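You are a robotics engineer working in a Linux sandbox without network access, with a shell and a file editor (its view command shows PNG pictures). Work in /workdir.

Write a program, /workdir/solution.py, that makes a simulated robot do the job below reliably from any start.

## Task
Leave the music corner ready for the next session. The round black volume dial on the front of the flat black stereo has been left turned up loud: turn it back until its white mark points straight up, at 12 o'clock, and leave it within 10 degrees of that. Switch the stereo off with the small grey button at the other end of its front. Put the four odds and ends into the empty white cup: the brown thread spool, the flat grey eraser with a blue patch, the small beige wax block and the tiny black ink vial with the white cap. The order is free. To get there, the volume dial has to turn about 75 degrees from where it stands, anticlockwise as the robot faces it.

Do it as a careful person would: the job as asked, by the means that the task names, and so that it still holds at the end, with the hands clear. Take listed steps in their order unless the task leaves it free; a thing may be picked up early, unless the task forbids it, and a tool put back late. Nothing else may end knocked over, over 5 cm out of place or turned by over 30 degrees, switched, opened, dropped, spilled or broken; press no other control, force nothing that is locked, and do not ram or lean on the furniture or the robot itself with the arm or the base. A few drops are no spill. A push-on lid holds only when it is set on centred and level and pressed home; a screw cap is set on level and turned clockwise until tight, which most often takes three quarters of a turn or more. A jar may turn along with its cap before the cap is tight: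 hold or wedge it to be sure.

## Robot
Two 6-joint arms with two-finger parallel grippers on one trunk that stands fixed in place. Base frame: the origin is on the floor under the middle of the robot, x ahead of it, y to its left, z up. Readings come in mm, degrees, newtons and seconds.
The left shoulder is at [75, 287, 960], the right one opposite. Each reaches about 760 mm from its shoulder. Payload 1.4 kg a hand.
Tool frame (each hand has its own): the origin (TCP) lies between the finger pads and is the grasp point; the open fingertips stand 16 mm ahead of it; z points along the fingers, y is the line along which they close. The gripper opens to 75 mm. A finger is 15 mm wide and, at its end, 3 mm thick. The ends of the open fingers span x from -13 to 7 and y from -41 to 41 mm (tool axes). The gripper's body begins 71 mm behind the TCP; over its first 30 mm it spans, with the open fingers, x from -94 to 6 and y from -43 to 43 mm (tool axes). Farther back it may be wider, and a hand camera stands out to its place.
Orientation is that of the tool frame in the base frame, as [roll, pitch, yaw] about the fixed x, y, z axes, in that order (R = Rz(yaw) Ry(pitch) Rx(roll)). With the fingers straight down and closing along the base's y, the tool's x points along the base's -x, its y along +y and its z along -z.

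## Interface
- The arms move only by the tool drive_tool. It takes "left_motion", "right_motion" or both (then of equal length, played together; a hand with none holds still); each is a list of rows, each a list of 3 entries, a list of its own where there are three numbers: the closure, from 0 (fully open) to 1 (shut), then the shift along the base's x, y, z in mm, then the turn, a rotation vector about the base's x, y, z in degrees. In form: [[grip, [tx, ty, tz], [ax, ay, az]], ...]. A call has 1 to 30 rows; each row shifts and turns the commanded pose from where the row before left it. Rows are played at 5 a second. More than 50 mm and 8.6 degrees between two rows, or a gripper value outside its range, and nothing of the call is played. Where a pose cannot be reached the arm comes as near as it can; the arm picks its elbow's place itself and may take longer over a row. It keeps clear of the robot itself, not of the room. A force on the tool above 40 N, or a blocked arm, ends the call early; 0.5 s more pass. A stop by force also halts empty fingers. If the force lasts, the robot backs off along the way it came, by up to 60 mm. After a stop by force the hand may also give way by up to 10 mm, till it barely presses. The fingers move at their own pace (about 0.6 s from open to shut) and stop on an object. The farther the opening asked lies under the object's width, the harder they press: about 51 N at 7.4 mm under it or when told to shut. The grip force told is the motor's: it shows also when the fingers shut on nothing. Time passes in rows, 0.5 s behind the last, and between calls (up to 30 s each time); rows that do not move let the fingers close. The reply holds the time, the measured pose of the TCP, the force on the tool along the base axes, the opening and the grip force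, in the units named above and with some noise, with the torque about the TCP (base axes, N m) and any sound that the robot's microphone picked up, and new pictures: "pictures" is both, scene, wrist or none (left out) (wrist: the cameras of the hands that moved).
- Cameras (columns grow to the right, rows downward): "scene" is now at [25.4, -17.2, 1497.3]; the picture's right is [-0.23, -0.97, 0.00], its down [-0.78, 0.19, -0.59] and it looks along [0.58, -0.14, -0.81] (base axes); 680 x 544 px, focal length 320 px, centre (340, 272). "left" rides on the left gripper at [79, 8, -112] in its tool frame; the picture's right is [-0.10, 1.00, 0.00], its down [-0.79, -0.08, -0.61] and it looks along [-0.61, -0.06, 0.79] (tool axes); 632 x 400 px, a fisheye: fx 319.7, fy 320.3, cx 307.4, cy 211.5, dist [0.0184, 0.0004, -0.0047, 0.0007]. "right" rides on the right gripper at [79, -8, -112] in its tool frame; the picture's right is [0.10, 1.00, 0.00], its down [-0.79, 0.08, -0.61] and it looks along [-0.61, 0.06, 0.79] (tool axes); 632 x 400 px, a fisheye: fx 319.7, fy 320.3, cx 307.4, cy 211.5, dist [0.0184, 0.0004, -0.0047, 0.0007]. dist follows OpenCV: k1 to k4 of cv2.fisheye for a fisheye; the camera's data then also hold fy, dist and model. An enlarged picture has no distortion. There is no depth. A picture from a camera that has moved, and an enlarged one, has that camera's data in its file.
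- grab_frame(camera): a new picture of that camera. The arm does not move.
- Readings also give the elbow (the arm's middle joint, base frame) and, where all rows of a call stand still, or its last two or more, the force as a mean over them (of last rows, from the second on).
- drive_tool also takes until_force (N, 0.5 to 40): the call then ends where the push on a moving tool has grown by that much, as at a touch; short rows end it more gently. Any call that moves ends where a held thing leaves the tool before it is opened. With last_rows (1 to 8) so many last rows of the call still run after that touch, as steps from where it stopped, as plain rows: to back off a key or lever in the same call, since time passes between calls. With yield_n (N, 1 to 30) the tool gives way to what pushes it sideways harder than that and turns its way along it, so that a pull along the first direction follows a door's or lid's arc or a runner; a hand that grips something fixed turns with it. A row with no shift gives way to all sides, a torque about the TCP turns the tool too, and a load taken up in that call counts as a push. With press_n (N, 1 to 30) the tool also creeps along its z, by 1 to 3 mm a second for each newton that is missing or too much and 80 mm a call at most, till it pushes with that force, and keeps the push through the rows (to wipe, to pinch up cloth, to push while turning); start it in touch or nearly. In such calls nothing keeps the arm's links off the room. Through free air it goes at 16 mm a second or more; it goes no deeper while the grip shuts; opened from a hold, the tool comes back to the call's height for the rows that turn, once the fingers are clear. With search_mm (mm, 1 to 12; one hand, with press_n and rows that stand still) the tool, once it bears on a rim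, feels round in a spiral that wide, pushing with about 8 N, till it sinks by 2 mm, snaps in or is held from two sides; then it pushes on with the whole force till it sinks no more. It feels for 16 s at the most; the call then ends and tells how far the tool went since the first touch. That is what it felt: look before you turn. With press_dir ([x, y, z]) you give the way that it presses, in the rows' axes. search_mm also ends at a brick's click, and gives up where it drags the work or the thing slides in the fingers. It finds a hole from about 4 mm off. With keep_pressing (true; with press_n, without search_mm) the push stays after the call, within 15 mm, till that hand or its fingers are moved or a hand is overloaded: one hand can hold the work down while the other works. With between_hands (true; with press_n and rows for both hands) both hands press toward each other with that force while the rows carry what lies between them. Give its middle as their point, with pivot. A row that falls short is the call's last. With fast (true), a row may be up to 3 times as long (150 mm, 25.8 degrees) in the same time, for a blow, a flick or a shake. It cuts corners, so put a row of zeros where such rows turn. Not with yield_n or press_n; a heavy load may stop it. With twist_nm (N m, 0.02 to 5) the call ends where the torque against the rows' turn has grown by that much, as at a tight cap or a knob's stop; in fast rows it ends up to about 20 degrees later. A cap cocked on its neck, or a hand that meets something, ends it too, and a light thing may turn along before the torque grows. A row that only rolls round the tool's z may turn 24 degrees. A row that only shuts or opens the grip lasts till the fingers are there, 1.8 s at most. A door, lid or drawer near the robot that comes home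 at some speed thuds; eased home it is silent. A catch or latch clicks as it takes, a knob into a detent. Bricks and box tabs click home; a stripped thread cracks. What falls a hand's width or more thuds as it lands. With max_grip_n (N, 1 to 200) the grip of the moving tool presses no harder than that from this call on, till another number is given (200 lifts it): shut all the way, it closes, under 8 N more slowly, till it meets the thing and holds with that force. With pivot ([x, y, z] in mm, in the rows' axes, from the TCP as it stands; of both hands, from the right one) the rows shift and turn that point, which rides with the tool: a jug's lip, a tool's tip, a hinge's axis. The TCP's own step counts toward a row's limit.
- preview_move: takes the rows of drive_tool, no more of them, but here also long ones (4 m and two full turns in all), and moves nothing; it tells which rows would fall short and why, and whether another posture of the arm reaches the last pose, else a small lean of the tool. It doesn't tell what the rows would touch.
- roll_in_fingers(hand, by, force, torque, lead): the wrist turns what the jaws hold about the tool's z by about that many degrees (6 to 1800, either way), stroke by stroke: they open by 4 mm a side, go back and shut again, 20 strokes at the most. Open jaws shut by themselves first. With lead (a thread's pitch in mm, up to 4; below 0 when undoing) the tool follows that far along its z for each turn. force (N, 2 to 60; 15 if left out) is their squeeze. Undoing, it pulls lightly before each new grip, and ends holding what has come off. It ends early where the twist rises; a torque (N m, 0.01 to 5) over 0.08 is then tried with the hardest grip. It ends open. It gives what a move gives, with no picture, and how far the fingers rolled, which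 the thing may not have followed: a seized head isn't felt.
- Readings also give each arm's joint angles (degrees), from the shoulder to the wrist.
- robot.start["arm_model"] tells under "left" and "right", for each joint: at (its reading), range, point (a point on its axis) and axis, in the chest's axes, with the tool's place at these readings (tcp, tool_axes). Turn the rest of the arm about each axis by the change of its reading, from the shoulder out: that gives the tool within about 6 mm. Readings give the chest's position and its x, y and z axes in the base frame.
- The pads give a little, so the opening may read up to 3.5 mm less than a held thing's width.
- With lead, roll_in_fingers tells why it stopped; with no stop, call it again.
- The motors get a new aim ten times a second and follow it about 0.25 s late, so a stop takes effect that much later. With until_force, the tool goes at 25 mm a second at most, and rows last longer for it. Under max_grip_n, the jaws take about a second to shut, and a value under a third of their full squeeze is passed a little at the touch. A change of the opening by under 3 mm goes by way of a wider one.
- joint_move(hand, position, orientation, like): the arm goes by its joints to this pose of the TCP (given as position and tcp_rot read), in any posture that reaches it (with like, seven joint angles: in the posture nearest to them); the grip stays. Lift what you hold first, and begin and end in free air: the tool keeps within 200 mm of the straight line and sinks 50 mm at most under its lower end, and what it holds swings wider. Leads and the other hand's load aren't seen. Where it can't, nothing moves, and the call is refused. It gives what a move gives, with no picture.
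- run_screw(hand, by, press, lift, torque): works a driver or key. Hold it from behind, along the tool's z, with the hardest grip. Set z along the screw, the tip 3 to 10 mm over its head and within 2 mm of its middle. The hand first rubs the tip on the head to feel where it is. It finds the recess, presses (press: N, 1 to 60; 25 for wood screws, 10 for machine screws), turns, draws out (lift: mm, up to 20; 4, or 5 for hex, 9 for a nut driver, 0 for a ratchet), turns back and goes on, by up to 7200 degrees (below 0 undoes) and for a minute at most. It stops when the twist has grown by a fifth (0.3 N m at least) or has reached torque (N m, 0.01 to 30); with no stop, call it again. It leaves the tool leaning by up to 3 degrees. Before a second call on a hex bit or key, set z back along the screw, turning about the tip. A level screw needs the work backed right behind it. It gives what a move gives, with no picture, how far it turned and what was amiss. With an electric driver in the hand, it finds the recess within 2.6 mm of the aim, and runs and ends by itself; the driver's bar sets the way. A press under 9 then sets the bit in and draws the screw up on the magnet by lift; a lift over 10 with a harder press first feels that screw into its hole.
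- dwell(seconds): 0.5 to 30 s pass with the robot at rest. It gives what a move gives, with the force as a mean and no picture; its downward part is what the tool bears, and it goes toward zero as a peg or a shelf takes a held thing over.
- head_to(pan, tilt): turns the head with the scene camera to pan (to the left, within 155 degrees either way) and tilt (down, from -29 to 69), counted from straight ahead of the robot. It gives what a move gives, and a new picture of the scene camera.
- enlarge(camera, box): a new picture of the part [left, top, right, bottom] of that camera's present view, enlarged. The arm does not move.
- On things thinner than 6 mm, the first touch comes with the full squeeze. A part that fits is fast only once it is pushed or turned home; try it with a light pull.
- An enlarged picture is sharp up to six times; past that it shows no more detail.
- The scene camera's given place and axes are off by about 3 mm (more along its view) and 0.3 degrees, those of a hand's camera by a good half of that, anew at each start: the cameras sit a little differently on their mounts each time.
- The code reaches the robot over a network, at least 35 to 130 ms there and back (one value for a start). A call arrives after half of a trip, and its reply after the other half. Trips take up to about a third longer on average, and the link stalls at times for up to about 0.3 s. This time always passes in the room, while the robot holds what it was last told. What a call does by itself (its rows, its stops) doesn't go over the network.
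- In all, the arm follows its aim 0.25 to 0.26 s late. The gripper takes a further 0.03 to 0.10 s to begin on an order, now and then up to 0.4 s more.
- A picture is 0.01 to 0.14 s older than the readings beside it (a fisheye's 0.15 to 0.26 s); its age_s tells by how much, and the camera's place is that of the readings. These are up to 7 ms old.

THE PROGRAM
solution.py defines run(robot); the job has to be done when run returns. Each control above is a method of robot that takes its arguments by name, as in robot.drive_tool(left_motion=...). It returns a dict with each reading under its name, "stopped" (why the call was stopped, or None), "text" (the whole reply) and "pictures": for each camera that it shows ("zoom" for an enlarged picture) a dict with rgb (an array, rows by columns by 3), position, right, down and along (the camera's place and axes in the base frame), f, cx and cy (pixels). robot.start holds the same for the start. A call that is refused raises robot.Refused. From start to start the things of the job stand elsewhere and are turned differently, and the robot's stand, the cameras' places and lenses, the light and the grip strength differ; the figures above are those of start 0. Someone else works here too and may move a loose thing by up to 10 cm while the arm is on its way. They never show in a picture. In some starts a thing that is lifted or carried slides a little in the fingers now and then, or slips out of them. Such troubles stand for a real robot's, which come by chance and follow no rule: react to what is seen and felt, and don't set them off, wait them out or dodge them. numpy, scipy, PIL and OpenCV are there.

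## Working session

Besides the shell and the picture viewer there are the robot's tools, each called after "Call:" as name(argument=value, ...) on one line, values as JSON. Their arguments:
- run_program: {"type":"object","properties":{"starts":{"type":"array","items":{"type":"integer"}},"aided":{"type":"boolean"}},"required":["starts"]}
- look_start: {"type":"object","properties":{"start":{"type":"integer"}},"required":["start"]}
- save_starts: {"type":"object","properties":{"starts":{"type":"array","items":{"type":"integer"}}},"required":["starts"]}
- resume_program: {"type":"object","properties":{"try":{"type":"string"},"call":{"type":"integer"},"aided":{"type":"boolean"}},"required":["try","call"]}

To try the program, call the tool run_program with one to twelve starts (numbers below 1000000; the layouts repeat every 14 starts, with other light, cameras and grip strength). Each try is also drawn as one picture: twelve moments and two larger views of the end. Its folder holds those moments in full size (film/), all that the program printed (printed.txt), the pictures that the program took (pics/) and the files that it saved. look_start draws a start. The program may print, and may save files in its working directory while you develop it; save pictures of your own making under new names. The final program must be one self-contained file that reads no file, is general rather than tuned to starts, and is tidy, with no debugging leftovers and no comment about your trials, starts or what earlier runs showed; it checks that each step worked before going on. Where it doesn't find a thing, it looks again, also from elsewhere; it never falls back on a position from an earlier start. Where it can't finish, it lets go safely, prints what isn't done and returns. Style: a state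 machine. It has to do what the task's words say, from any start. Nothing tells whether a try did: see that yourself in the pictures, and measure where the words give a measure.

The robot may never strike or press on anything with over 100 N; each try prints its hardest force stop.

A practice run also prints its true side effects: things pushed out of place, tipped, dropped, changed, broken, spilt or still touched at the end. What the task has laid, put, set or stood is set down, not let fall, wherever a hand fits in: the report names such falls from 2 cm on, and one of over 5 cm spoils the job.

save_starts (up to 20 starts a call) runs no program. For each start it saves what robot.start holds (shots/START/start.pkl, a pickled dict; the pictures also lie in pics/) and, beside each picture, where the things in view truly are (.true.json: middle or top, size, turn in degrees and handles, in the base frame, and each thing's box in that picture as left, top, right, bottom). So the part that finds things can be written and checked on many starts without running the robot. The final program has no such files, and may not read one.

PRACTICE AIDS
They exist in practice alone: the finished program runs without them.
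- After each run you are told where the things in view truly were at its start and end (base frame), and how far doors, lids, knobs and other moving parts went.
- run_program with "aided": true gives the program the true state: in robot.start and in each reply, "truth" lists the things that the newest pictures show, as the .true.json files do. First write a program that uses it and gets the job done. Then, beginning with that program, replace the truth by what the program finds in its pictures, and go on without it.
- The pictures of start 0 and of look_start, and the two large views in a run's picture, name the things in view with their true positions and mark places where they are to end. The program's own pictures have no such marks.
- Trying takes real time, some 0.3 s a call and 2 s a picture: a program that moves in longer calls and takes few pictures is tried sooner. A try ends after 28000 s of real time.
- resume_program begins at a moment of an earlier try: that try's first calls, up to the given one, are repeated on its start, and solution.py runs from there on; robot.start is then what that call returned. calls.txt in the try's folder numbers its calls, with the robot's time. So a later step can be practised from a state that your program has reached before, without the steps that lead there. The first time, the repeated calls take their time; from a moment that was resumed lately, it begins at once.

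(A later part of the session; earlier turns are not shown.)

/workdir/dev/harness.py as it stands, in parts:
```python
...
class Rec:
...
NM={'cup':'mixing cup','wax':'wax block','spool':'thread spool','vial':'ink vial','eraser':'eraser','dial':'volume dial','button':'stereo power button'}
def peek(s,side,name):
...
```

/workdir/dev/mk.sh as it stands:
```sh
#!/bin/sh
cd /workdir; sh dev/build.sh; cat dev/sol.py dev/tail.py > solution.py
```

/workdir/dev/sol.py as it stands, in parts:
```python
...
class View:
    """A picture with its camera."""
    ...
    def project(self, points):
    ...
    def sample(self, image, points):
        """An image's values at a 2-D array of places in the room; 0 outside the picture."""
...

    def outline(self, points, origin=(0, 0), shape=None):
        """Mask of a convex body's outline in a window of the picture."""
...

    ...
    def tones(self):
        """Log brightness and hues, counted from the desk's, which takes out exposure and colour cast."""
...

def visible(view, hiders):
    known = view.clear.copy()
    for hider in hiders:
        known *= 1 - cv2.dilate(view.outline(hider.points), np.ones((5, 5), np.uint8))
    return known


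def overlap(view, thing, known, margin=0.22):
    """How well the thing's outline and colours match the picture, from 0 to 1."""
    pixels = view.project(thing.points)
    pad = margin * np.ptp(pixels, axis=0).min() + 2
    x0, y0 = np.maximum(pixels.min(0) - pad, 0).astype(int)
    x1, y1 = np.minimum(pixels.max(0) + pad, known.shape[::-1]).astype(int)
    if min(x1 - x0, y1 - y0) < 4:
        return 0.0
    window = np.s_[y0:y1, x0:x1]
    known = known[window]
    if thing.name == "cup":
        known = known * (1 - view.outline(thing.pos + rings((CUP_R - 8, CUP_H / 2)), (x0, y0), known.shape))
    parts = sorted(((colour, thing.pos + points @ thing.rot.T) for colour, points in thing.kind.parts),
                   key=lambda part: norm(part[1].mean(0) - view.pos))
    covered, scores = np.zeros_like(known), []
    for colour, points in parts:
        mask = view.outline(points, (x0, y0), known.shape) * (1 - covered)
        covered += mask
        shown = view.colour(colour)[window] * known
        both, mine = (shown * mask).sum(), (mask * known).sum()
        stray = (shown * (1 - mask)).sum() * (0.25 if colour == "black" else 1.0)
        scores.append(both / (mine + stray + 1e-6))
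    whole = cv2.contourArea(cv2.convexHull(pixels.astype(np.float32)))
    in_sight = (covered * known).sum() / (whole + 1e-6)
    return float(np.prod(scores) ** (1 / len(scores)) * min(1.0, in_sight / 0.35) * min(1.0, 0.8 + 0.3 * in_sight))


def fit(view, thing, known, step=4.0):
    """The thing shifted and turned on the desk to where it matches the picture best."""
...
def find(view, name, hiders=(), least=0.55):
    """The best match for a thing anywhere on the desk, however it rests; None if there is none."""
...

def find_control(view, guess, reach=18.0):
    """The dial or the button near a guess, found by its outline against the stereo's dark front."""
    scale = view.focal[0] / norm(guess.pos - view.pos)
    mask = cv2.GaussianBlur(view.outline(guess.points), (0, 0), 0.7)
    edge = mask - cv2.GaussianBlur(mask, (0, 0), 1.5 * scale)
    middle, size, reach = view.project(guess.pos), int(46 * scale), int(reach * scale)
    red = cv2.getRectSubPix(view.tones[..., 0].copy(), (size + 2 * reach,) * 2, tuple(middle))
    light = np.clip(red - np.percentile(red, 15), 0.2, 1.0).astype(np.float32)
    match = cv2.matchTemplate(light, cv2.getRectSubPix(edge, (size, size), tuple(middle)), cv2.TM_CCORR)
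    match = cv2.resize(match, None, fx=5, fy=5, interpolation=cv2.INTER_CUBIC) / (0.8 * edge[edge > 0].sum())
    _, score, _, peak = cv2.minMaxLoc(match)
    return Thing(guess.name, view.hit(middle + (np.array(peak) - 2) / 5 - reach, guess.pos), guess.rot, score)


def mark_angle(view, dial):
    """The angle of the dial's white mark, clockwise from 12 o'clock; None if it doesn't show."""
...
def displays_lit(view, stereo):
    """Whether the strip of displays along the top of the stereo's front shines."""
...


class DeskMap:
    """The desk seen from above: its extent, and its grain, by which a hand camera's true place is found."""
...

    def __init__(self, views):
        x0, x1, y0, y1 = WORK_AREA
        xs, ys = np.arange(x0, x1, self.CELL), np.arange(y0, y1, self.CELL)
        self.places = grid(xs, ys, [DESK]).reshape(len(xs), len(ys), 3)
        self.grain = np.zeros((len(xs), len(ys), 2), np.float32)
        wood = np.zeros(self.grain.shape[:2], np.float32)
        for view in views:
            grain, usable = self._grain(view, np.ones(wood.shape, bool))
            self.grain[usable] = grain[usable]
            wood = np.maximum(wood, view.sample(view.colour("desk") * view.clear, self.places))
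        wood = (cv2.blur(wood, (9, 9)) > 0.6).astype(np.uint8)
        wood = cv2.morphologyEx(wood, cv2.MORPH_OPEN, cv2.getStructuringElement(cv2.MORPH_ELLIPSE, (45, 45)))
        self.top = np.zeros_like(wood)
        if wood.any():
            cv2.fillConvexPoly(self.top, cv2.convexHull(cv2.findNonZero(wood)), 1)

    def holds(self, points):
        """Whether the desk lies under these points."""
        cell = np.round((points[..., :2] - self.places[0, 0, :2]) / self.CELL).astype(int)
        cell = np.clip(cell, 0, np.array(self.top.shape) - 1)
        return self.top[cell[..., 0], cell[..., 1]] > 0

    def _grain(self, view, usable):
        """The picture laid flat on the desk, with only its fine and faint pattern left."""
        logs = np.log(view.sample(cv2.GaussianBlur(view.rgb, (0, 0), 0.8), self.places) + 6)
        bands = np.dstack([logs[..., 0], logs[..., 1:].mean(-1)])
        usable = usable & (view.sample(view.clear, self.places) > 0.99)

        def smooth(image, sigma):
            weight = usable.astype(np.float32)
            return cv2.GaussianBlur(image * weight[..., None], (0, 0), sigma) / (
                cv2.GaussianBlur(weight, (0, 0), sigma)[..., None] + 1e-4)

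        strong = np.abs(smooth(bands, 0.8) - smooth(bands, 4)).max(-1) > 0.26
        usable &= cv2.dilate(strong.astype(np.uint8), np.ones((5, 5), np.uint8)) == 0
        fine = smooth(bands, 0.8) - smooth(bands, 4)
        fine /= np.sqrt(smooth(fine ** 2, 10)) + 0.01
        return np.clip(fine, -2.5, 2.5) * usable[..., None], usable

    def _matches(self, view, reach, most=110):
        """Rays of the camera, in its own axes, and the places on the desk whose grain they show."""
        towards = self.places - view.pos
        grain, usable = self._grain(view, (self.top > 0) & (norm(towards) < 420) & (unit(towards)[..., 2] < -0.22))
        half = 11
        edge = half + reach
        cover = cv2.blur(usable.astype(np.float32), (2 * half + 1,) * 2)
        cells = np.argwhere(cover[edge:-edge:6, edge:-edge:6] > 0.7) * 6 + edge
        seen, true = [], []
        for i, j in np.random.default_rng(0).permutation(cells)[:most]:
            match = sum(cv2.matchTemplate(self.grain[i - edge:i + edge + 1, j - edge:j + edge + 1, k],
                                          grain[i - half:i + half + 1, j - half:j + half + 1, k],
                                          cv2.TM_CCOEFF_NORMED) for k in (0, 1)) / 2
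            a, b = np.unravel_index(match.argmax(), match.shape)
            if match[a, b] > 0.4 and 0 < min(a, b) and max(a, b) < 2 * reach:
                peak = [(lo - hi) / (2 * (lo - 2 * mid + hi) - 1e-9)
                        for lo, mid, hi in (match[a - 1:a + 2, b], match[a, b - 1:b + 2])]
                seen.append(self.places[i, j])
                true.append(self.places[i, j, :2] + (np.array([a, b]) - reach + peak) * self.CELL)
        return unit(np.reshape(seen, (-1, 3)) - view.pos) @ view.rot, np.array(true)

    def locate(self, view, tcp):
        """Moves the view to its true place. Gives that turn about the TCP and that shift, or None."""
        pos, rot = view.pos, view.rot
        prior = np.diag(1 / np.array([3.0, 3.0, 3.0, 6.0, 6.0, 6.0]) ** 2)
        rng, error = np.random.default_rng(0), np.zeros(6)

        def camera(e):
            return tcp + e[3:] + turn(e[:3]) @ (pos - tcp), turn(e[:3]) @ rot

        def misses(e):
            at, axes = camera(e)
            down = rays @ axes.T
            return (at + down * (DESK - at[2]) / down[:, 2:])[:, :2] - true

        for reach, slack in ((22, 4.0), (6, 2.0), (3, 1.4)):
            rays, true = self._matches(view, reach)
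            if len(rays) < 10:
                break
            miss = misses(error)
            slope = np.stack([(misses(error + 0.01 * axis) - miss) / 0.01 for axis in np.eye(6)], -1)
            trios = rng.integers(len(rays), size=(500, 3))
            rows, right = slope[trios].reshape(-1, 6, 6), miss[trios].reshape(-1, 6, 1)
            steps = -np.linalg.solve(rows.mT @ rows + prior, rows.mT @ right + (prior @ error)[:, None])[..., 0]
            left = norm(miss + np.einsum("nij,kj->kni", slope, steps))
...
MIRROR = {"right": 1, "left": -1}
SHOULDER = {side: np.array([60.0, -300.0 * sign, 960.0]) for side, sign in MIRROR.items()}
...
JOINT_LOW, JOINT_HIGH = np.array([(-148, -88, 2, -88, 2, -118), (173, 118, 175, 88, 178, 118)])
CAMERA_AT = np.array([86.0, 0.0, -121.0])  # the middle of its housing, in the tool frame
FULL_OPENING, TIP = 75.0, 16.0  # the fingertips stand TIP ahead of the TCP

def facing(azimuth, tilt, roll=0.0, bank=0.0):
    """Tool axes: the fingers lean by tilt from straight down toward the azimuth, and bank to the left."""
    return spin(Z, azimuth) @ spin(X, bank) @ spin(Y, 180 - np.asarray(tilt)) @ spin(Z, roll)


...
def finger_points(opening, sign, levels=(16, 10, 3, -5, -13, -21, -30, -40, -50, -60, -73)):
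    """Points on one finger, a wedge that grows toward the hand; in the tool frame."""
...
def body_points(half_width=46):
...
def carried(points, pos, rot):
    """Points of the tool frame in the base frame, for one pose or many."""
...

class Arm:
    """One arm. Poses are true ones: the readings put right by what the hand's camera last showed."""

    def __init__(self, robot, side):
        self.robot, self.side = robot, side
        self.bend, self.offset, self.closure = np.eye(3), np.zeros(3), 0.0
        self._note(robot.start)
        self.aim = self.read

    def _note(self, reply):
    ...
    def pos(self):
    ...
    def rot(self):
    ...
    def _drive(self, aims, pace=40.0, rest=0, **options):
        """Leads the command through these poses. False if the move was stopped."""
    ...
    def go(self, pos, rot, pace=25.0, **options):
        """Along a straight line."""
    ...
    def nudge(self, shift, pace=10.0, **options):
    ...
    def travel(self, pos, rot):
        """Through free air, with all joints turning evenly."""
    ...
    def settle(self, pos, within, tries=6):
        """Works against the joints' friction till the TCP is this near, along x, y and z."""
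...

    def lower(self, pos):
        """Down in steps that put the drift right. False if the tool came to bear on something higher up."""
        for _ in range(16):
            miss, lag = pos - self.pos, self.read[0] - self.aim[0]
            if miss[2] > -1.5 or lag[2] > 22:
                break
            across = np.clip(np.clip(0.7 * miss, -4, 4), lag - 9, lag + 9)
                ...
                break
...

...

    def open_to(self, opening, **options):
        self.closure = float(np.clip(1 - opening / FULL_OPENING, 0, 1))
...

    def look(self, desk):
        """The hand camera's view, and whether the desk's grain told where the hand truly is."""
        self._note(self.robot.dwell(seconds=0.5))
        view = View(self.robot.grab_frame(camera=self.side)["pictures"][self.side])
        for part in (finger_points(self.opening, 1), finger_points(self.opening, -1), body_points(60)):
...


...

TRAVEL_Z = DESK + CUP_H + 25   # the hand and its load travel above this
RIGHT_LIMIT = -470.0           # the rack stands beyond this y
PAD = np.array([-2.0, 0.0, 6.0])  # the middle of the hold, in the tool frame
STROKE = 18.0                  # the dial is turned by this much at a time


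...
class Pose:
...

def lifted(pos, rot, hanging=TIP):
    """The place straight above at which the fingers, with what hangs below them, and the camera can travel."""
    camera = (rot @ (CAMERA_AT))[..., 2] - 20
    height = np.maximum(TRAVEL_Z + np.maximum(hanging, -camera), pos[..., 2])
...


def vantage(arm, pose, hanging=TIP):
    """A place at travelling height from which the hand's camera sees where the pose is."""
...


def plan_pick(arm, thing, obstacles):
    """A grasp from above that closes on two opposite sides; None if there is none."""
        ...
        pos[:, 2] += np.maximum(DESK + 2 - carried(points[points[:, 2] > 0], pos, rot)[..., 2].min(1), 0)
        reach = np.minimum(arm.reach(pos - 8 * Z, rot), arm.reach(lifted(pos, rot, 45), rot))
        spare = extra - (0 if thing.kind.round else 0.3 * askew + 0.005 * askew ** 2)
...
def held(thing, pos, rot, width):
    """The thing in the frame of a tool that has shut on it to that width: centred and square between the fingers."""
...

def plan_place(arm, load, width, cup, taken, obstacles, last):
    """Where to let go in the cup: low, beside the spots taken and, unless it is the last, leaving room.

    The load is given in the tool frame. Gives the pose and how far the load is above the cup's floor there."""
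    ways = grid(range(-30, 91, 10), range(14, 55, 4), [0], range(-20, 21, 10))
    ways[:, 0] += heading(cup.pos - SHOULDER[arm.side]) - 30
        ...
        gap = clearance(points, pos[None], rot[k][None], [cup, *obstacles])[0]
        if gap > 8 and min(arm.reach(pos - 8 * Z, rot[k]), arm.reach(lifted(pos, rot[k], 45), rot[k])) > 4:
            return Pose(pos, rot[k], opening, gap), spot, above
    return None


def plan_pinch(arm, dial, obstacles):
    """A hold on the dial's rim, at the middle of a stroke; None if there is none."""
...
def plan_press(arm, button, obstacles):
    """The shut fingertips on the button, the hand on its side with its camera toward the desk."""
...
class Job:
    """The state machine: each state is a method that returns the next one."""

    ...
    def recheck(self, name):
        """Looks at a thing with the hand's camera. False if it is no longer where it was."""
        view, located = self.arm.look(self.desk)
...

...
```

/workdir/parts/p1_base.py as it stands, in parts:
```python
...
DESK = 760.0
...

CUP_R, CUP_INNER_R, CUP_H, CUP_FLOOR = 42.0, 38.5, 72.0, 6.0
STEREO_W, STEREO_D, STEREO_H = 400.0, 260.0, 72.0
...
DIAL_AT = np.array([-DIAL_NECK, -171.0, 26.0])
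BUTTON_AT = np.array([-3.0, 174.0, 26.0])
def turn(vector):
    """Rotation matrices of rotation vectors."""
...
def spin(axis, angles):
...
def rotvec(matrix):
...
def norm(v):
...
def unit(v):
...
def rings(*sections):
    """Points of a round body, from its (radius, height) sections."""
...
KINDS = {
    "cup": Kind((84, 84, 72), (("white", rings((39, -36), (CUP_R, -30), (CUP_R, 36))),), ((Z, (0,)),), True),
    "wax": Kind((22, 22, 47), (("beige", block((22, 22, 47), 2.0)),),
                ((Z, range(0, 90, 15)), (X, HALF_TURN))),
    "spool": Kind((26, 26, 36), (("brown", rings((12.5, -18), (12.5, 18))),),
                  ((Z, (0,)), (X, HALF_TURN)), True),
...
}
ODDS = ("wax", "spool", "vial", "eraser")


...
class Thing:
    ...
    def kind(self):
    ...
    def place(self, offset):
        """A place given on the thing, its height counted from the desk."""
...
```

View /workdir/dev/o.png

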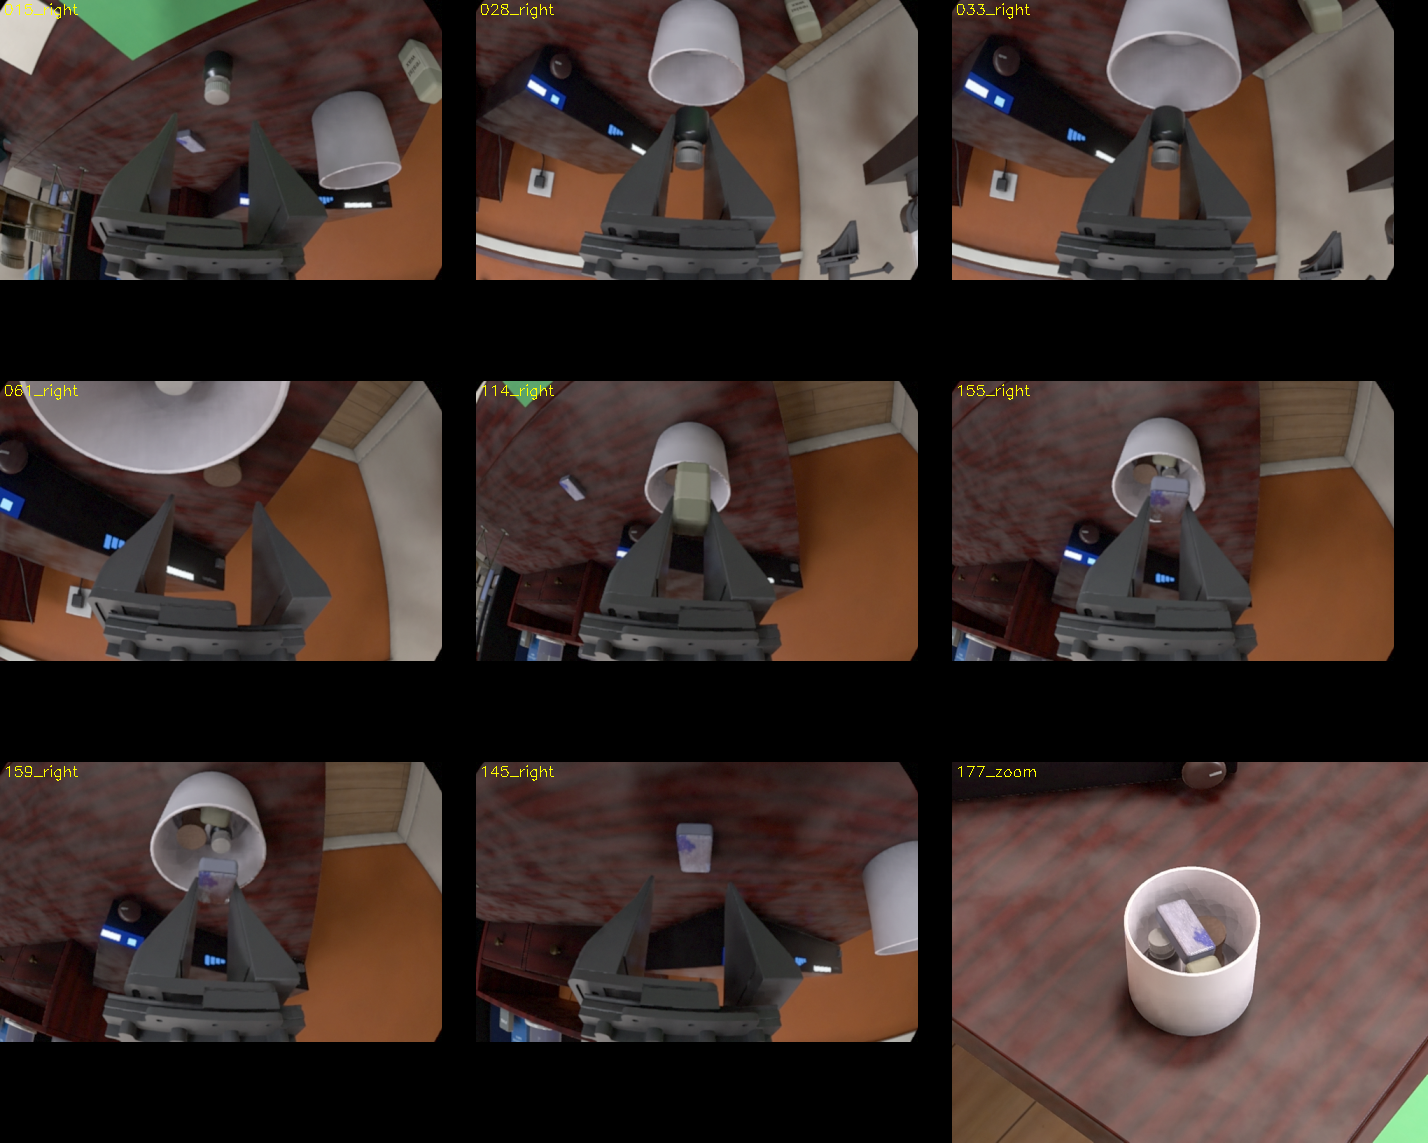

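```bash
cd /workdir
python - <<'E'
s=open('parts/p1_base.py').read()
s=s.replace("42.0, 38.5, 72.0, 6.0","42.0, 38.5, 72.0, 4.0")
s=s.replace('''ODDS = ("wax", "spool", "vial", "eraser")\n''','')
open('parts/p1_base.py','w').write(s)

s=open('parts/p2_vision.py').read()
s=s.replace('''def visible(view, hiders):
    known = view.clear.copy()
    for hider in hiders:
        known *= 1 - cv2.dilate(view.outline(hider.points), np.ones((5, 5), np.uint8))
    return known
''','''def visible(view, hiders):
    """Mask of the pixels that neither the hand nor one of these things covers."""
    known = view.clear.copy()
    for hider in hiders:
        known *= 1 - cv2.dilate(view.outline(hider.points), np.ones((5, 5), np.uint8))
    return known


def in_sight(view, thing, known):
    """The share of the thing's outline that lies in the picture and is not covered."""
    whole = cv2.contourArea(cv2.convexHull(view.project(thing.points).astype(np.float32)))
    return float((view.outline(thing.points) * known).sum() / (whole + 1e-6))
''').replace("in_sight = (covered","share = (covered").replace("min(1.0, in_sight / 0.35) * min(1.0, 0.8 + 0.3 * in_sight))","min(1.0, share / 0.35) * min(1.0, 0.8 + 0.3 * share))")
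s=s.replace('''def find_control(''','''def shows_in_cup(view, cup, name):
    """Whether a patch of the thing's colour shows through the cup's mouth."""
    mouth = view.outline(cup.pos + rings((CUP_INNER_R - 5, CUP_H / 2))) * view.clear
    colour = view.colour(KINDS[name].parts[0][0]) * (view.tones[..., 0] < (-0.5 if name == "vial" else 9))
    patch = cv2.morphologyEx(colour * mouth, cv2.MORPH_OPEN, np.ones((3, 3), np.uint8))
    return bool(patch.sum() > 0.03 * mouth.sum() > 0)


def find_control(''')
open('parts/p2_vision.py','w').write(s)

s=open('parts/p3_desk.py').read()
a=s.index("    def holds"); b=s.index("    def _grain")
s=s[:a]+s[b:]
s=s.replace("def __init__(self, views):","def __init__(self, views, things):")
s=s.replace("grain, usable = self._grain(view, np.ones(wood.shape, bool))","grain, usable = self._grain(view, visible(view, things), True)")
s=s.replace("def _grain(self, view, usable):","def _grain(self, view, known, usable):").replace("view.sample(view.clear, self.places) > 0.99","view.sample(known, self.places) > 0.99")
s=s.replace("def _matches(self, view, reach, most=110):","def _matches(self, view, things, reach, most=110):")
s=s.replace("        grain, usable = self._grain(view, (self.top > 0) & (norm(towards) < 420) & (unit(towards)[..., 2] < -0.22))\n",
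"        near = (self.top > 0) & (norm(towards) < 420) & (unit(towards)[..., 2] < -0.22)\n        grain, usable = self._grain(view, visible(view, things), near)\n")
s=s.replace("def locate(self, view, tcp):","def locate(self, view, tcp, things):").replace("self._matches(view, reach)","self._matches(view, things, reach)")
open('parts/p3_desk.py','w').write(s)

s=open('parts/p4_arm.py').read()
a=s.index("    def lower"); b=s.index("    def open_to")
s=s[:a]+'''    def lower(self, pos, slack):
        """Down in steps that put the drift right, till it is there or trails its command by `slack` more."""
        trail = self.read[0][2] - self.aim[0][2]
        for _ in range(16):
            miss, lag = pos - self.pos, self.read[0] - self.aim[0]
            if miss[2] > -1.5 or lag[2] > trail + slack:
                break
            across = np.clip(np.clip(0.7 * miss, -4, 4), lag - 9, lag + 9)
            if not self.nudge(np.array([*across[:2], np.clip(miss[2], -12, -3)])):
                break

    def rise(self, hanging=TIP):
        """Straight up to travelling height."""
        top = lifted(self.pos, self.rot, hanging)
        return self._drive([(place - self.offset, self.aim[1]) for place in (self.pos + 15 * Z, top + 15 * Z)], 12.0)

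    def swing(self, centre, by):
        """Turns the tool about a point, by a rotation vector."""
        arm = self.pos - centre
        return self._drive([(self.aim[0] + turn(by * part) @ arm - arm, turn(by * part) @ self.aim[1])
                            for part in np.arange(1, 5) / 4])

'''+s[b:]
a=s.index("    def look")
s=s[:a]+'''    def look(self, desk, things):
        """The hand camera's view, and whether the desk's grain told where the hand truly is."""
        self._note(self.robot.dwell(seconds=0.5))
        view = View(self.robot.grab_frame(camera=self.side)["pictures"][self.side])
        parts = [finger_points(self.opening, 1), finger_points(self.opening, -1), body_points(60)]
        for part in parts + ([self.load.points] if self.load else []):
            view.clear *= 1 - cv2.dilate(view.outline(carried(part, *self.read)), np.ones((9, 9), np.uint8))
        error = desk.locate(view, self.read[0], things)
        if error is not None:
            self.bend, self.offset = self.read[1].T @ error[0] @ self.read[1], error[1]
        else:
            by = self.rot @ self.read[1].T
            view.pos, view.rot = self.pos + by @ (view.pos - self.read[0]), by @ view.rot
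        return view, error is not None
'''
s=s.replace("        self._note(robot.start)\n","        self.load = None  # what the fingers hold, in the tool frame\n        self._note(robot.start)\n")
p=open('parts/p5_plan.py').read()
a=p.index("def lifted"); b=p.index("def vantage")
lift=p[a:b].replace("(CAMERA_AT)","CAMERA_AT"); p=p[:a]+p[b:]
p=p.replace("TRAVEL_Z = DESK + CUP_H + 25   # the hand and its load travel above this\n","")
s=s.replace("class Arm:",lift+"class Arm:").replace("\n\n\ndef facing","\nTRAVEL_Z = DESK + CUP_H + 25  # the hand and its load travel above this\n\n\ndef facing")
open('parts/p4_arm.py','w').write(s); open('parts/p5_plan.py','w').write(p)
E
cat > parts/p6_job.py <<'E'


# ---------------------------------------------------------------- the job

ODDS = ("vial", "spool", "wax", "eraser")  # the flat eraser goes in last and lies on the others
STEPS = {**{name: f"the {name} is not in the cup" for name in ODDS},
         "dial": "the dial's mark is not at 12 o'clock", "button": "the stereo is not switched off"}
PARK = {side: (np.array([240.0, -350.0 * sign, 970.0]), facing(-15 * sign, 5)) for side, sign in MIRROR.items()}
LOOKOUTS = (("right", 25), ("right", -5), ("right", 50), ("left", -20), ("left", -45))
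GRIP_N = 20.0
DIAL_TOLERANCE, BACKLASH = 4.5, 1.5
MOST_TRIES = 7


class Job:
    """The state machine: each state is a method that returns the next one."""

    def __init__(self, robot):
        self.robot = robot
        self.arms = {side: Arm(robot, side) for side in MIRROR}
        self.scene = self.desk = None
        self.things = {}  # what stands on the desk, by name
        self.spots = {}   # what is in the cup: its place there, its radius and its height
        self.angle = None  # of the dial's mark
        self.done, self.tries = set(), Counter()
        self.step = self.arm = self.pose = self.origin = None

    # Helpers.

    def park(self):
        for side, arm in self.arms.items():
            if norm(arm.pos - PARK[side][0]) > 30:
                arm.travel(*PARK[side])

    def zoom(self, point, focal):
        half = np.array(self.scene.clear.shape[::-1]) / 2
        reach = half * self.scene.focal[0] / focal
        middle = np.clip(self.scene.project(point), reach, 2 * half - reach)
        box = [int(round(edge)) for edge in (*(middle - reach), *(middle + reach))]
        return View(self.robot.enlarge(camera="scene", box=box)["pictures"]["zoom"])

    def others(self, *names):
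        return [thing for name, thing in self.things.items() if name not in ("stereo", *names)]

    def hiders(self):
        return [self.things[name] for name in ("case", "cup") if name in self.things]

    def note(self, thing):
        self.things[thing.name] = thing
        self.done.discard(thing.name)
        self.spots.pop(thing.name, None)
        if thing.name == "stereo":
            self.things["case"] = Thing("case", thing.place((STEREO_D / 2, 0, STEREO_H / 2)), thing.rot)
            for name, at in (("dial", DIAL_AT), ("button", BUTTON_AT)):
                self.things[name] = Thing(name, thing.place(at), thing.rot)

    def close_up(self, name):
        view = self.zoom(self.things[name].pos, 1900)
        found = find_control(view, self.things[name])
        if found.score > 0.25:
            self.things[name] = found
        return view

    def look(self):
        return self.arm.look(self.desk, self.others())

    def still_there(self, name):
        """Looks at a thing with the hand's camera. False if it is no longer where it was."""
        view, located = self.look()
        thing = self.things[name]
        known = visible(view, [t for t in self.others(name) if norm(t.pos - view.pos) < norm(thing.pos - view.pos)])
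        if in_sight(view, thing, known) < 0.45:
            return True
        seen = fit(view, thing, known)
        if seen.score < 0.5 or norm(seen.pos - thing.pos) > (9 if located else 16):
            return False
        seen.pos = (seen.pos + thing.pos) / 2 if located else seen.pos
        self.things[name] = seen
        return True

    def holding(self):
        return self.arm.opening > self.pose.width - 9

    # States that look and decide.

    def survey(self):
        """With both arms out of the way, sees where everything is and what is done."""
        self.park()
        self.scene = View(self.robot.head_to(pan=-7, tilt=52)["pictures"]["scene"])
        wide = self.zoom((580, -70, DESK), 700)
        self.things = {}
        stereo = find(wide, "stereo", least=0.4)
        if stereo:
            self.note(stereo)
            self.angle = mark_angle(self.close_up("dial"), self.things["dial"])
            self.done |= {"dial"} if self.angle is not None and abs(self.angle) < DIAL_TOLERANCE else set()
            self.done |= set() if displays_lit(wide, stereo) else {"button"}
        close = self.zoom(stereo.place((-140, -200, 0)) if stereo else (570, -150, DESK), 1150)
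        for name in ("cup", *ODDS):
            least = 0.72 if name in self.done else 0.6
            found = find(close, name, self.hiders(), least) or find(wide, name, self.hiders(), least)
            if found:
                self.note(found)
        self.desk = DeskMap([wide, close], self.others())
        return self.choose

    def choose(self):
        for self.step in STEPS:
            if self.step not in self.done and self.tries[self.step] < MOST_TRIES:
                self.tries[self.step] += 1
                return self.search
        return self.finish

    def search(self):
        """Looks with the hands' cameras, from above the desk, for whatever the step needs and is missing."""
        needed = ("stereo", "cup", self.step) if self.step in ODDS else ("stereo",)
        in_cup = False
        for side, azimuth in LOOKOUTS:
            missing = [name for name in needed if name not in self.things]
            if not missing:
                break
            self.arm = self.arms[side]
            self.arm.travel(SHOULDER[side] + spin(Z, azimuth) @ (430, 0, -10), facing(azimuth, 10))
            view, _ = self.look()
            for name in missing:
                found = find(view, name, self.hiders(), 0.4 if name == "stereo" else 0.6)
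                if found:
                    self.note(found)
            in_cup |= self.step in ODDS and "cup" in self.things and shows_in_cup(view, self.things["cup"], self.step)
            self.park()
        if all(name in self.things for name in needed):
            return {"dial": self.reach_dial, "button": self.press}.get(self.step, self.approach)
        if in_cup and self.step not in self.things:
            self.done.add(self.step)
        self.tries[self.step] += 2
        return self.survey

    # States that put a thing into the cup.

    def approach(self):
        thing = self.things[self.step]
        plans = [(plan_pick(arm, thing, self.others(self.step)), arm) for arm in self.arms.values()]
        plans = [plan for plan in plans if plan[0]]
        if not plans:
            return self.survey
        pose, arm = self.pose, self.arm = max(plans, key=lambda plan: min(plan[0].gap, 10))
        grasp = pose.pos - thing.pos
        arm.open_to(pose.opening)
        if not arm.travel(vantage(arm, pose), pose.rot) or not self.still_there(self.step):
            return self.withdraw
        thing = self.things[self.step]
        hover = (thing.pos + grasp) * (1, 1, 0) + (thing.points[:, 2].max() + TIP + 10) * Z
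        if not (arm.go(lifted(hover, pose.rot), pose.rot) and arm.go(hover, pose.rot) and self.still_there(self.step)):
            return self.withdraw
        pose.pos = self.things[self.step].pos + grasp
        arm.settle(np.array([*pose.pos[:2], hover[2] - 3]), (2, 2, 8))
        return self.grip

    def grip(self):
        arm, pose = self.arm, self.pose
        arm.lower(pose.pos, 16)
        arm.open_to(0, max_grip_n=GRIP_N)
        if not -7 < arm.opening - pose.width < 6:
            arm.open_to(pose.opening)
            return self.withdraw
        arm.load = held(self.things.pop(self.step), arm.pos, arm.rot, arm.opening)
        self.origin = Pose(arm.pos, arm.rot, pose.opening, width=arm.opening)
        self.pose = self.origin
        arm.rise(HANGING)
        return self.carry if self.holding() else self.withdraw

    def carry(self):
        arm, cup = self.arm, self.things["cup"]
        last = all(name in self.done for name in ODDS if name != self.step)
        pose = plan_place(arm, self.origin.width, cup, list(self.spots.values()), self.others("cup"), last)
        if pose is None:
            return self.put_back
        self.pose, drop = pose, pose.pos - cup.pos
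        arm.travel(vantage(arm, pose, HANGING), pose.rot)
        if not self.holding():
            return self.withdraw
        if not self.still_there("cup"):
            return self.refind_cup
        pose.pos = self.things["cup"].pos + drop
        hover = pose.pos + (DESK + CUP_H + 12 - carried(arm.load.points, pose.pos, pose.rot)[:, 2].min()) * Z
        if not (arm.go(lifted(pose.pos, pose.rot, HANGING), pose.rot) and arm.go(hover, pose.rot) and self.holding()):
            return self.put_back if self.holding() else self.withdraw
        if not self.still_there("cup"):
            return self.refind_cup
        pose.pos = self.things["cup"].pos + drop
        arm.settle(np.array([*pose.pos[:2], hover[2] - 3]), (1.5, 1.5, 8))
        return self.release

    def release(self):
        arm, cup = self.arm, self.things["cup"]
        arm.lower(self.pose.pos, 8)
        points = carried(arm.load.points, arm.pos, arm.rot)
        if self.holding() and points[:, 2].min() > DESK + CUP_H - 12:
            return self.put_back
        arm.open_to(self.pose.opening)
        self.done.add(self.step)
        size = arm.load.kind.size
        self.spots[self.step] = (points.mean(0) - cup.pos) * (1, 1, 0), size[0] / 2 + 1, size[2]
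        return self.withdraw

    def refind_cup(self):
        """The cup has been moved: finds it again from the head, the load still in the hand."""
        self.tries[self.step] += 1
        self.arm.rise(HANGING)
        self.park()
        close = self.zoom(self.things["cup"].pos, 1150)
        cup = find(close, "cup", [self.things["case"]], 0.6)
        if not self.holding():
            return self.withdraw
        if cup is None or self.tries[self.step] > MOST_TRIES:
            return self.put_back
        self.note(cup)
        return self.carry

    def put_back(self):
        arm, origin = self.arm, self.origin
        arm.rise(HANGING)
        arm.travel(lifted(origin.pos, origin.rot, HANGING), origin.rot)
        arm.go(origin.pos + 30 * Z, origin.rot)
        arm.lower(origin.pos, 16)
        arm.open_to(origin.opening)
        return self.withdraw

    def withdraw(self):
        self.arm.load = None
        self.arm.rise()
        return self.survey

    # States that work the stereo.

    def reach_dial(self):
        arm = self.arm = self.arms["right"]
        dial = self.things["dial"]
        pose = self.pose = plan_pinch(arm, dial, self.others("dial"))
        if pose is None or self.angle is None:
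            return self.survey
        start = spin(dial.rot[:, 0], self.strokes()[0] / 2)
        pose.pos, pose.rot = dial.pos + start @ (pose.pos - dial.pos), start @ pose.rot
        ready = Pose(pose.pos - 20 * pose.rot[:, 2], pose.rot, pose.opening)
        arm.open_to(pose.opening)
        if not arm.travel(lifted(ready.pos, pose.rot), pose.rot):
            return self.withdraw
        located = self.look()[1]
        arm.go(ready.pos + 18 * Z, pose.rot)
        if not (self.look()[1] or located):
            return self.withdraw
        arm.go(ready.pos, pose.rot)
        arm.settle(ready.pos, (1.5, 1.5, 2.5))
        return self.turn_dial

    def strokes(self):
        count = int(abs(self.angle) / (STROKE - BACKLASH)) + 1
        return [self.angle / count + np.sign(self.angle) * BACKLASH] * count

    def turn_dial(self):
        arm, pose, dial = self.arm, self.pose, self.things["dial"]
        arm.nudge(pose.pos - arm.pos)
        for count, stroke in enumerate(self.strokes()):
            if count:
                arm.open_to(pose.opening)
                arm.swing(dial.pos, stroke * dial.rot[:, 0])
            arm.open_to(0, max_grip_n=GRIP_N)
            if not 14 < arm.opening < 36 or not arm.swing(dial.pos, -stroke * dial.rot[:, 0]):
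                break
        arm.open_to(pose.opening)
        arm.nudge(10 * Z - 20 * arm.rot[:, 2])
        return self.withdraw

    def press(self):
        arm = self.arm = self.arms["left"]
        self.close_up("button")
        button = self.things["button"]
        pose, inward = plan_press(arm, button, self.others("button")), button.rot[:, 0]
        if pose is None:
            return self.survey
        ready = pose.pos - 10 * inward
        arm.open_to(0, max_grip_n=GRIP_N)
        if not arm.travel(lifted(ready - 25 * inward, pose.rot), pose.rot):
            return self.withdraw
        located = self.look()[1]
        arm.go(ready - 10 * inward + 20 * Z, pose.rot)
        if not (self.look()[1] or located):
            return self.withdraw
        arm.go(ready, pose.rot)
        arm.settle(ready, (3, 2, 2.5))
        for _ in range(8):
            if not arm.nudge(3 * inward) or "click" in arm.reply["text"]:
                break
        arm.nudge(20 * Z - 25 * inward)
        return self.withdraw

    def finish(self):
        left = [text for step, text in STEPS.items() if step not in self.done]
        print("Not done: " + "; ".join(left) + "." if left else "The music corner is ready.")


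def run(robot):
    state = Job(robot).survey
    while state:
        state = state()
E
python - <<'E'
s=open('/workdir/parts/p5_plan.py').read()
s=s.replace("STROKE = 18.0 ","HANGING = 45.0                 # a load reaches at most this far below the TCP\nSTROKE = 18.0 ")
s=s.replace("rot, 45)","rot, HANGING)").replace("rot[k], 45)","rot[k], HANGING)")
s=s.replace("def plan_place(arm, load, width, cup, taken, obstacles, last):","def plan_place(arm, width, cup, taken, obstacles, last):")
s=s.replace('''unless it is the last, leaving room.

    The load is given in the tool frame. Gives the pose and how far the load is above the cup's floor there."""
''','''unless it is the last, leaving room."""
    load = arm.load
''').replace("return Pose(pos, rot[k], opening, gap), spot, above","return Pose(pos, rot[k], opening, gap, width)")
open('/workdir/parts/p5_plan.py','w').write(s)
E
cat > dev/tail.py <<'E'


import sys; sys.path.insert(0,'/workdir/dev')
from harness import Rec, instrument
def run(robot):
    robot=Rec(robot); instrument(globals(),robot); job=Job(robot); state=job.survey; robot.job=job
    try:
        while state:
            robot.log('==',state.__name__,job.step,'call',robot.n); state=state()
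    finally: robot.close()
E
cat >> dev/harness.py <<'E'
_orig={}
def instrument(G,robot):
    log=robot.log; Job,Arm=G['Job'],G['Arm']; rotvec=G['rotvec']
    def wrap(owner,name,after,before=None):
        get=(lambda:owner[name]) if isinstance(owner,dict) else (lambda:getattr(owner,name))
        f=_orig.setdefault((id(owner),name),get())
        def g(*a,**k):
            b=before(*a,**k) if before else None
            r=f(*a,**k); after(r,b,*a,**k); return r
        g.__name__=name
        if isinstance(owner,dict): owner[name]=g
        else: setattr(owner,name,g)
    def ang(R): return np.array([G['heading'](np.cross(R[:,1],[0,0,1])),np.degrees(np.arccos(-R[2,2])),np.degrees(np.arcsin(R[2,1]))]).round()
    def tr(n):
        t=robot.truth.get(NM.get(n)); return '' if not t else f"(T{np.array(t['centre']).astype(int)}"+(f" t{t['tilt']}" if t.get('tilt') else '')+(f" now {t['now']}" if 'now' in t else '')+')'
    def sv(r,b,j):
        log('SURVEY',*[f'{n}{t.pos[:2].round()}{t.score:.2f}'+('' if t.upright else 'LYING') for n,t in j.things.items() if n not in('case','button')],'angle',j.angle and round(j.angle,1),sorted(j.done))
        if robot.truth: log('TRUTH',*[n+tr(n) for n in NM if n!='button'])
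    wrap(Job,'survey',sv)
    wrap(Arm,'look',lambda r,b,a,*x:log('LOOK',r[1],rotvec(a.bend),a.offset))
    last={}
    wrap(G,'fit',lambda r,b,*a,**k:last.update(fit=r))
    wrap(Job,'still_there',lambda r,b,j,n:log('THERE',n,r,'hidden' if 'fit' not in last else '%.2f %s'%(last['fit'].score,(j.things[n].pos-b if r else last['fit'].pos-b)[:2]),tr(n)),lambda j,n:(last.clear(),j.things[n].pos.copy())[1])
    for n in ('plan_pick','plan_place','plan_pinch','plan_press'):
        wrap(G,n,lambda r,b,a,*x,n=n:log('PLAN',n,a.side,r and f'{r.pos} {ang(r.rot)} gap {r.gap:.0f} open {r.opening:.0f}'+(f" above {G['carried'](a.load.points,r.pos,r.rot)[:,2].min()-764:.0f}" if n=='plan_place' else '')))
    wrap(Arm,'lower',lambda r,b,a,pos,*x:log('LOWERED miss',a.pos-pos,'lag',a.read[0]-a.aim[0],robot.peek(a.side,robot.job.step) if a.load else ''))
    wrap(Arm,'settle',lambda r,b,a,pos,*x:log('SETTLED',r,a.pos-pos))
    wrap(Arm,'swing',lambda r,b,a,*x:log('SWUNG',r,'off',a.pos-robot.job.pose.pos,'rot',rotvec(a.rot@robot.job.pose.rot.T),'w',a.opening,robot.peek(a.side,'dial').split(' cup')[0].split()[-1:]))
E
sh dev/mk.sh; python -c "import solution"; cat > dev/lg.sh <<'E'
#!/bin/sh
# compact log
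grep -v "^  #" $1/log.txt | grep -v "^== \(choose\|search\|survey\)" | tr -s ' ' | sed 's/\[ /[/g; s/\. / /g; s/\.\]/]/g' | cut -c1-${2:-220}
grep "^  #" $1/log.txt | grep -v "F\[[^]]*\] *$" | tr -s ' ' | cut -c1-200
E
```

```text
(no output)
```

Call:
run_program(starts=[1,4], aided=true)

```text
start 1: the program ran to its end; ended at 512 s after 295 calls; force stops 0; side effects: none; picture: runs/013_start1/film.png
truly, at the start (base frame, mm): thread spool middle [530.0, 7.0, 778.0], turned -45.0 degrees; mixing cup middle [419.0, -93.0, 796.0], turned -135.0 degrees; eraser middle [640.0, -203.0, 766.0], turned 166.0 degrees; wax block middle [445.0, 4.0, 783.0], turned -66.0 degrees; ink vial middle [474.0, -233.0, 777.0], turned -45.0 degrees; volume dial middle [670.0, -118.0, 786.0], turned to 75.0 degrees (shut -120.0, open 120.0); stereo power button middle [679.0, 227.0, 786.0], slid to -0.0 (shut 0.0, open 4.0); craft foam sheet middle [354.0, -269.0, 761.0]; vial cap middle [474.0, -233.0, 793.0], turned -45.0 degrees; craft foam sheet middle [233.0, -389.0, 761.0]
truly, at the end (base frame, mm): thread spool middle [533.0, 16.0, 778.0], turned -45.0 degrees; mixing cup middle [432.0, -90.0, 796.0], turned -134.0 degrees; eraser middle [431.0, -84.0, 786.0], turned 83.0 degrees; wax block middle [409.0, -88.0, 787.0], turned -95.0 degrees; ink vial middle [458.0, -91.0, 781.0], turned -52.0 degrees; volume dial middle [670.0, -118.0, 786.0], turned to 1.5 degrees (shut -120.0, open 120.0); stereo power button middle [679.0, 227.0, 786.0], slid to -0.0 (shut 0.0, open 4.0); craft foam sheet middle [233.0, -389.0, 761.0]; craft foam sheet middle [354.0, -269.0, 761.0]; ink pad middle [368.0, -495.0, 767.0], turned -45.0 degrees;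 rubber stamp middle [318.0, -552.0, 799.0], turned -35.0 degrees; blank pulpboard coaster middle [449.0, -421.0, 761.0], turned -40.0 degrees; baren middle [4.0, -527.0, 790.0], turned -45.0 degrees; vial cap middle [458.0, -91.0, 797.0], turned -52.0 degrees; paper sheet middle [196.0, -660.0, 760.0]; paint bottle middle [587.0, -550.0, 945.0], turned -17.0 degrees
truly, parts that move: volume dial turns from -120 (shut) to 120 (open) degrees: 75 at the start, -0.3 to 75 on the way, 1.5 at the end; stereo power button slides from 0 (shut) to 4 (open) mm: -0 at the start, -0 to 2.7 on the way, -0 at the end; left hutch drawer slides from 0 (shut) to 130 (open) mm: 0 at the start, 0 to 0 on the way, 0 at the end
Not done: the spool is not in the cup.

start 4: the program ran to its end; ended at 490 s after 321 calls; force stops 0; side effects: none; picture: runs/013_start4/film.png
truly, at the start (base frame, mm): thread spool middle [530.0, 7.0, 778.0], turned -45.0 degrees; mixing cup middle [532.0, -134.0, 796.0], turned -44.0 degrees; eraser middle [605.0, -192.0, 766.0], turned -127.0 degrees; wax block middle [424.0, -76.0, 783.0], turned -87.0 degrees; ink vial middle [474.0, -233.0, 777.0], turned -45.0 degrees; volume dial middle [670.0, -118.0, 786.0], turned to 75.0 degrees (shut -120.0, open 120.0); craft foam sheet middle [354.0, -269.0, 761.0]; vial cap middle [474.0, -233.0, 793.0], turned -45.0 degrees; craft foam sheet middle [233.0, -389.0, 761.0]; blank pulpboard coaster middle [449.0, -421.0, 761.0], turned -40.0 degrees; ink pad middle [368.0, -495.0, 767.0], turned -45.0 degrees
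truly, at the end (base frame, mm): thread spool middle [536.0, -113.0, 782.0], turned 3.0 degrees; mixing cup middle [531.0, -136.0, 796.0], turned -45.0 degrees; eraser middle [537.0, -138.0, 813.0], turned -63.0 degrees; wax block middle [514.0, -154.0, 787.0], turned -39.0 degrees; ink vial middle [555.0, -139.0, 781.0], turned -56.0 degrees; volume dial middle [670.0, -118.0, 786.0], turned to 120.0 degrees (shut -120.0, open 120.0); stereo power button middle [679.0, 227.0, 786.0], slid to -0.0 (shut 0.0, open 4.0); craft foam sheet middle [233.0, -389.0, 761.0]; craft foam sheet middle [354.0, -269.0, 761.0]; ink pad middle [368.0, -495.0, 767.0], turned -45.0 degrees; rubber stamp middle [318.0, -551.0, 799.0], turned -35.0 degrees; blank pulpboard coaster middle [449.0, -421.0, 761.0], turned -40.0 degrees; baren middle [4.0, -527.0, 790.0], turned -45.0 degrees; paper sheet middle [196.0, -660.0, 760.0]; paint bottle middle [587.0, -550.0, 945.0], turned -17.0 degrees; paint bottle middle [535.0, -592.0, 1091.0], turned -26.0 degrees
truly, parts that move: volume dial turns from -120 (shut) to 120 (open) degrees: 75 at the start, 75 to 120 on the way, 120 at the end; stereo power button slides from 0 (shut) to 4 (open) mm: -0 at the start, -0 to 3.3 on the way, -0 at the end; left hutch drawer slides from 0 (shut) to 130 (open) mm: 0 at the start, 0 to 0 on the way, 0 at the end
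Not done: the dial's mark is not at 12 o'clock.
```

```bash
cd /workdir; sh dev/lg.sh runs/013_start1 | grep -v "^TRUTH" | awk 'NR<48 || /dial|SWUNG/ && !/SURVEY/' | cut -c1-190 | head -90
```

```text
SURVEY stereo[686 59]0.70 dial[674 -115]0.51 cup[423 -91]0.85 vial[478 -232]0.67 spool[536 11]0.92 wax[449 7]0.81 eraser[645 -201]0.83 angle 74.0 []
== approach vial call 6
PLAN plan_pick right [473.3 -232.3 782.9] [9 28 0] gap 39 open 50
PLAN plan_pick left [472.8 -228.2 780.6] [-34 52 0] gap 10 open 50
LOOK True [-1.9 -0.5 6.2] [-4 1.2 0.6]
THERE vial True 0.84 [0 0.5] (T[474 -233 777])
LOOK True [-1.8 -0.4 6.2] [-3.8 0.2 0.2]
THERE vial True 0.84 [0 0.5] (T[474 -233 777])
SETTLED True [-0.6 -0.9 1.2]
== grip vial call 15
LOWERED miss [-0.3 0.5 1.2] lag [1.7 0.2 4.5] 
== carry vial call 20
PLAN plan_place right [423.1 -76.9 804.2] [90 38 0] gap 25 open 28 above 16
LOOK True [0.4 -1.7 6 ] [-2.5 -6.3 -0.5]
THERE cup True 0.67 [0 1.5] (T[419 -93 796])
LOOK True [-0.2 -1.6 5.8] [-1.3 -7.4 -1.2]
THERE cup False 0.60 [7 28] (T[419 -93 796])
== refind_cup vial call 27
== carry vial call 30
PLAN plan_place right [437.2 -90.8 804.2] [-0 38 0] gap 25 open 28 above 16
LOOK True [-0.9 0.8 5.8] [-3.4 -0.1 -4 ]
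THERE cup True 0.93 [0.8 0 ] (T[419 -93 796])
LOOK True [-1.1 0.7 5.5] [-3.3 1.4 -3.2]
THERE cup True 0.81 [-1.6 0.5] (T[419 -93 796])
SETTLED True [0.2 -0.2 2.3]
== release vial call 38
LOWERED miss [-0.3 -1.4 1.2] lag [0.1 -0.1 2.7] vial[438 -96 799] t10 [780.0, 819.0] cup[421 -94 796] t0 [760.0, 832.0] 
== withdraw vial call 45
SURVEY stereo[687 59]0.70 dial[674 -115]0.52 cup[428 -93]0.83 spool[536 11]0.92 wax[449 7]0.83 eraser[645 -200]0.83 angle 73.5 ['vial']
== approach spool call 51
PLAN plan_pick right [531.2 9.8 791 ] [9 32 0] gap 24 open 54
PLAN plan_pick left [532.1 12.9 791.4] [-31 28 0] gap 33 open 54
LOOK True [-1 0.6 5.7] [-2.7 -1.9 -3.9]
THERE spool True 0.89 [0.4 0 ] (T[530 7 778])
LOOK True [-1.2 0.7 5.4] [-2.4 -0.7 -4.2]
THERE spool True 0.89 [0 0] (T[530 7 778])
SETTLED True [-1.4 0.2 -1.4]
== grip spool call 60
LOWERED miss [0.1 0.2 -0.5] lag [0.9 2.4 9 ] 
== carry spool call 65
PLAN plan_place right [428.3 -79.7 808 ] [89 38 0] gap 29 open 31 above 17
LOOK True [-0 -1.8 5.9] [-3.3 -5.3 1 ]
THERE cup True 0.66 [0.2 2 ] (T[424 -96 796])
LOOK True [0.1 -1.4 6.1] [-3.1 -6.4 0 ]
THERE cup False 0.60 [7 30] (T[424 -96 796])
== refind_cup spool call 72
== carry spool call 75
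== reach_dial dial call 226
== turn_dial dial call 236
SWUNG True off [-5.4 1.6 3.1] rot [-15.9 1.3 0.7] w 31.7 ['59.3']
SWUNG True off [-4 3.2 -4.9] rot [-1.2 1 0.4] w 43.7 ['59.1']
SWUNG True off [-5.3 4.1 -4.3] rot [-15.3 1.2 0.5] w 31.6 ['44.8']
SWUNG True off [-4.3 2.4 -4.4] rot [-1.1 1.1 0.2] w 44.5 ['44.7']
SWUNG True off [-5.3 3.6 -4.5] rot [-15.5 1.2 0.4] w 31.3 ['29.7']
SWUNG True off [-4.4 1.7 -4.5] rot [-1.1 1.1 0.2] w 44.3 ['29.5']
SWUNG True off [-5.9 3.8 -4.6] rot [-15.6 1.4 0.8] w 31.6 ['14.5']
SWUNG True off [-3.9 2.2 -4.6] rot [-1 0.8 0.3] w 44.6 ['14.5']
SWUNG True off [-5.1 3.5 -4.6] rot [-15.1 1.4 0.7] w 31.6 ['-0.3']
== withdraw dial call 266
```

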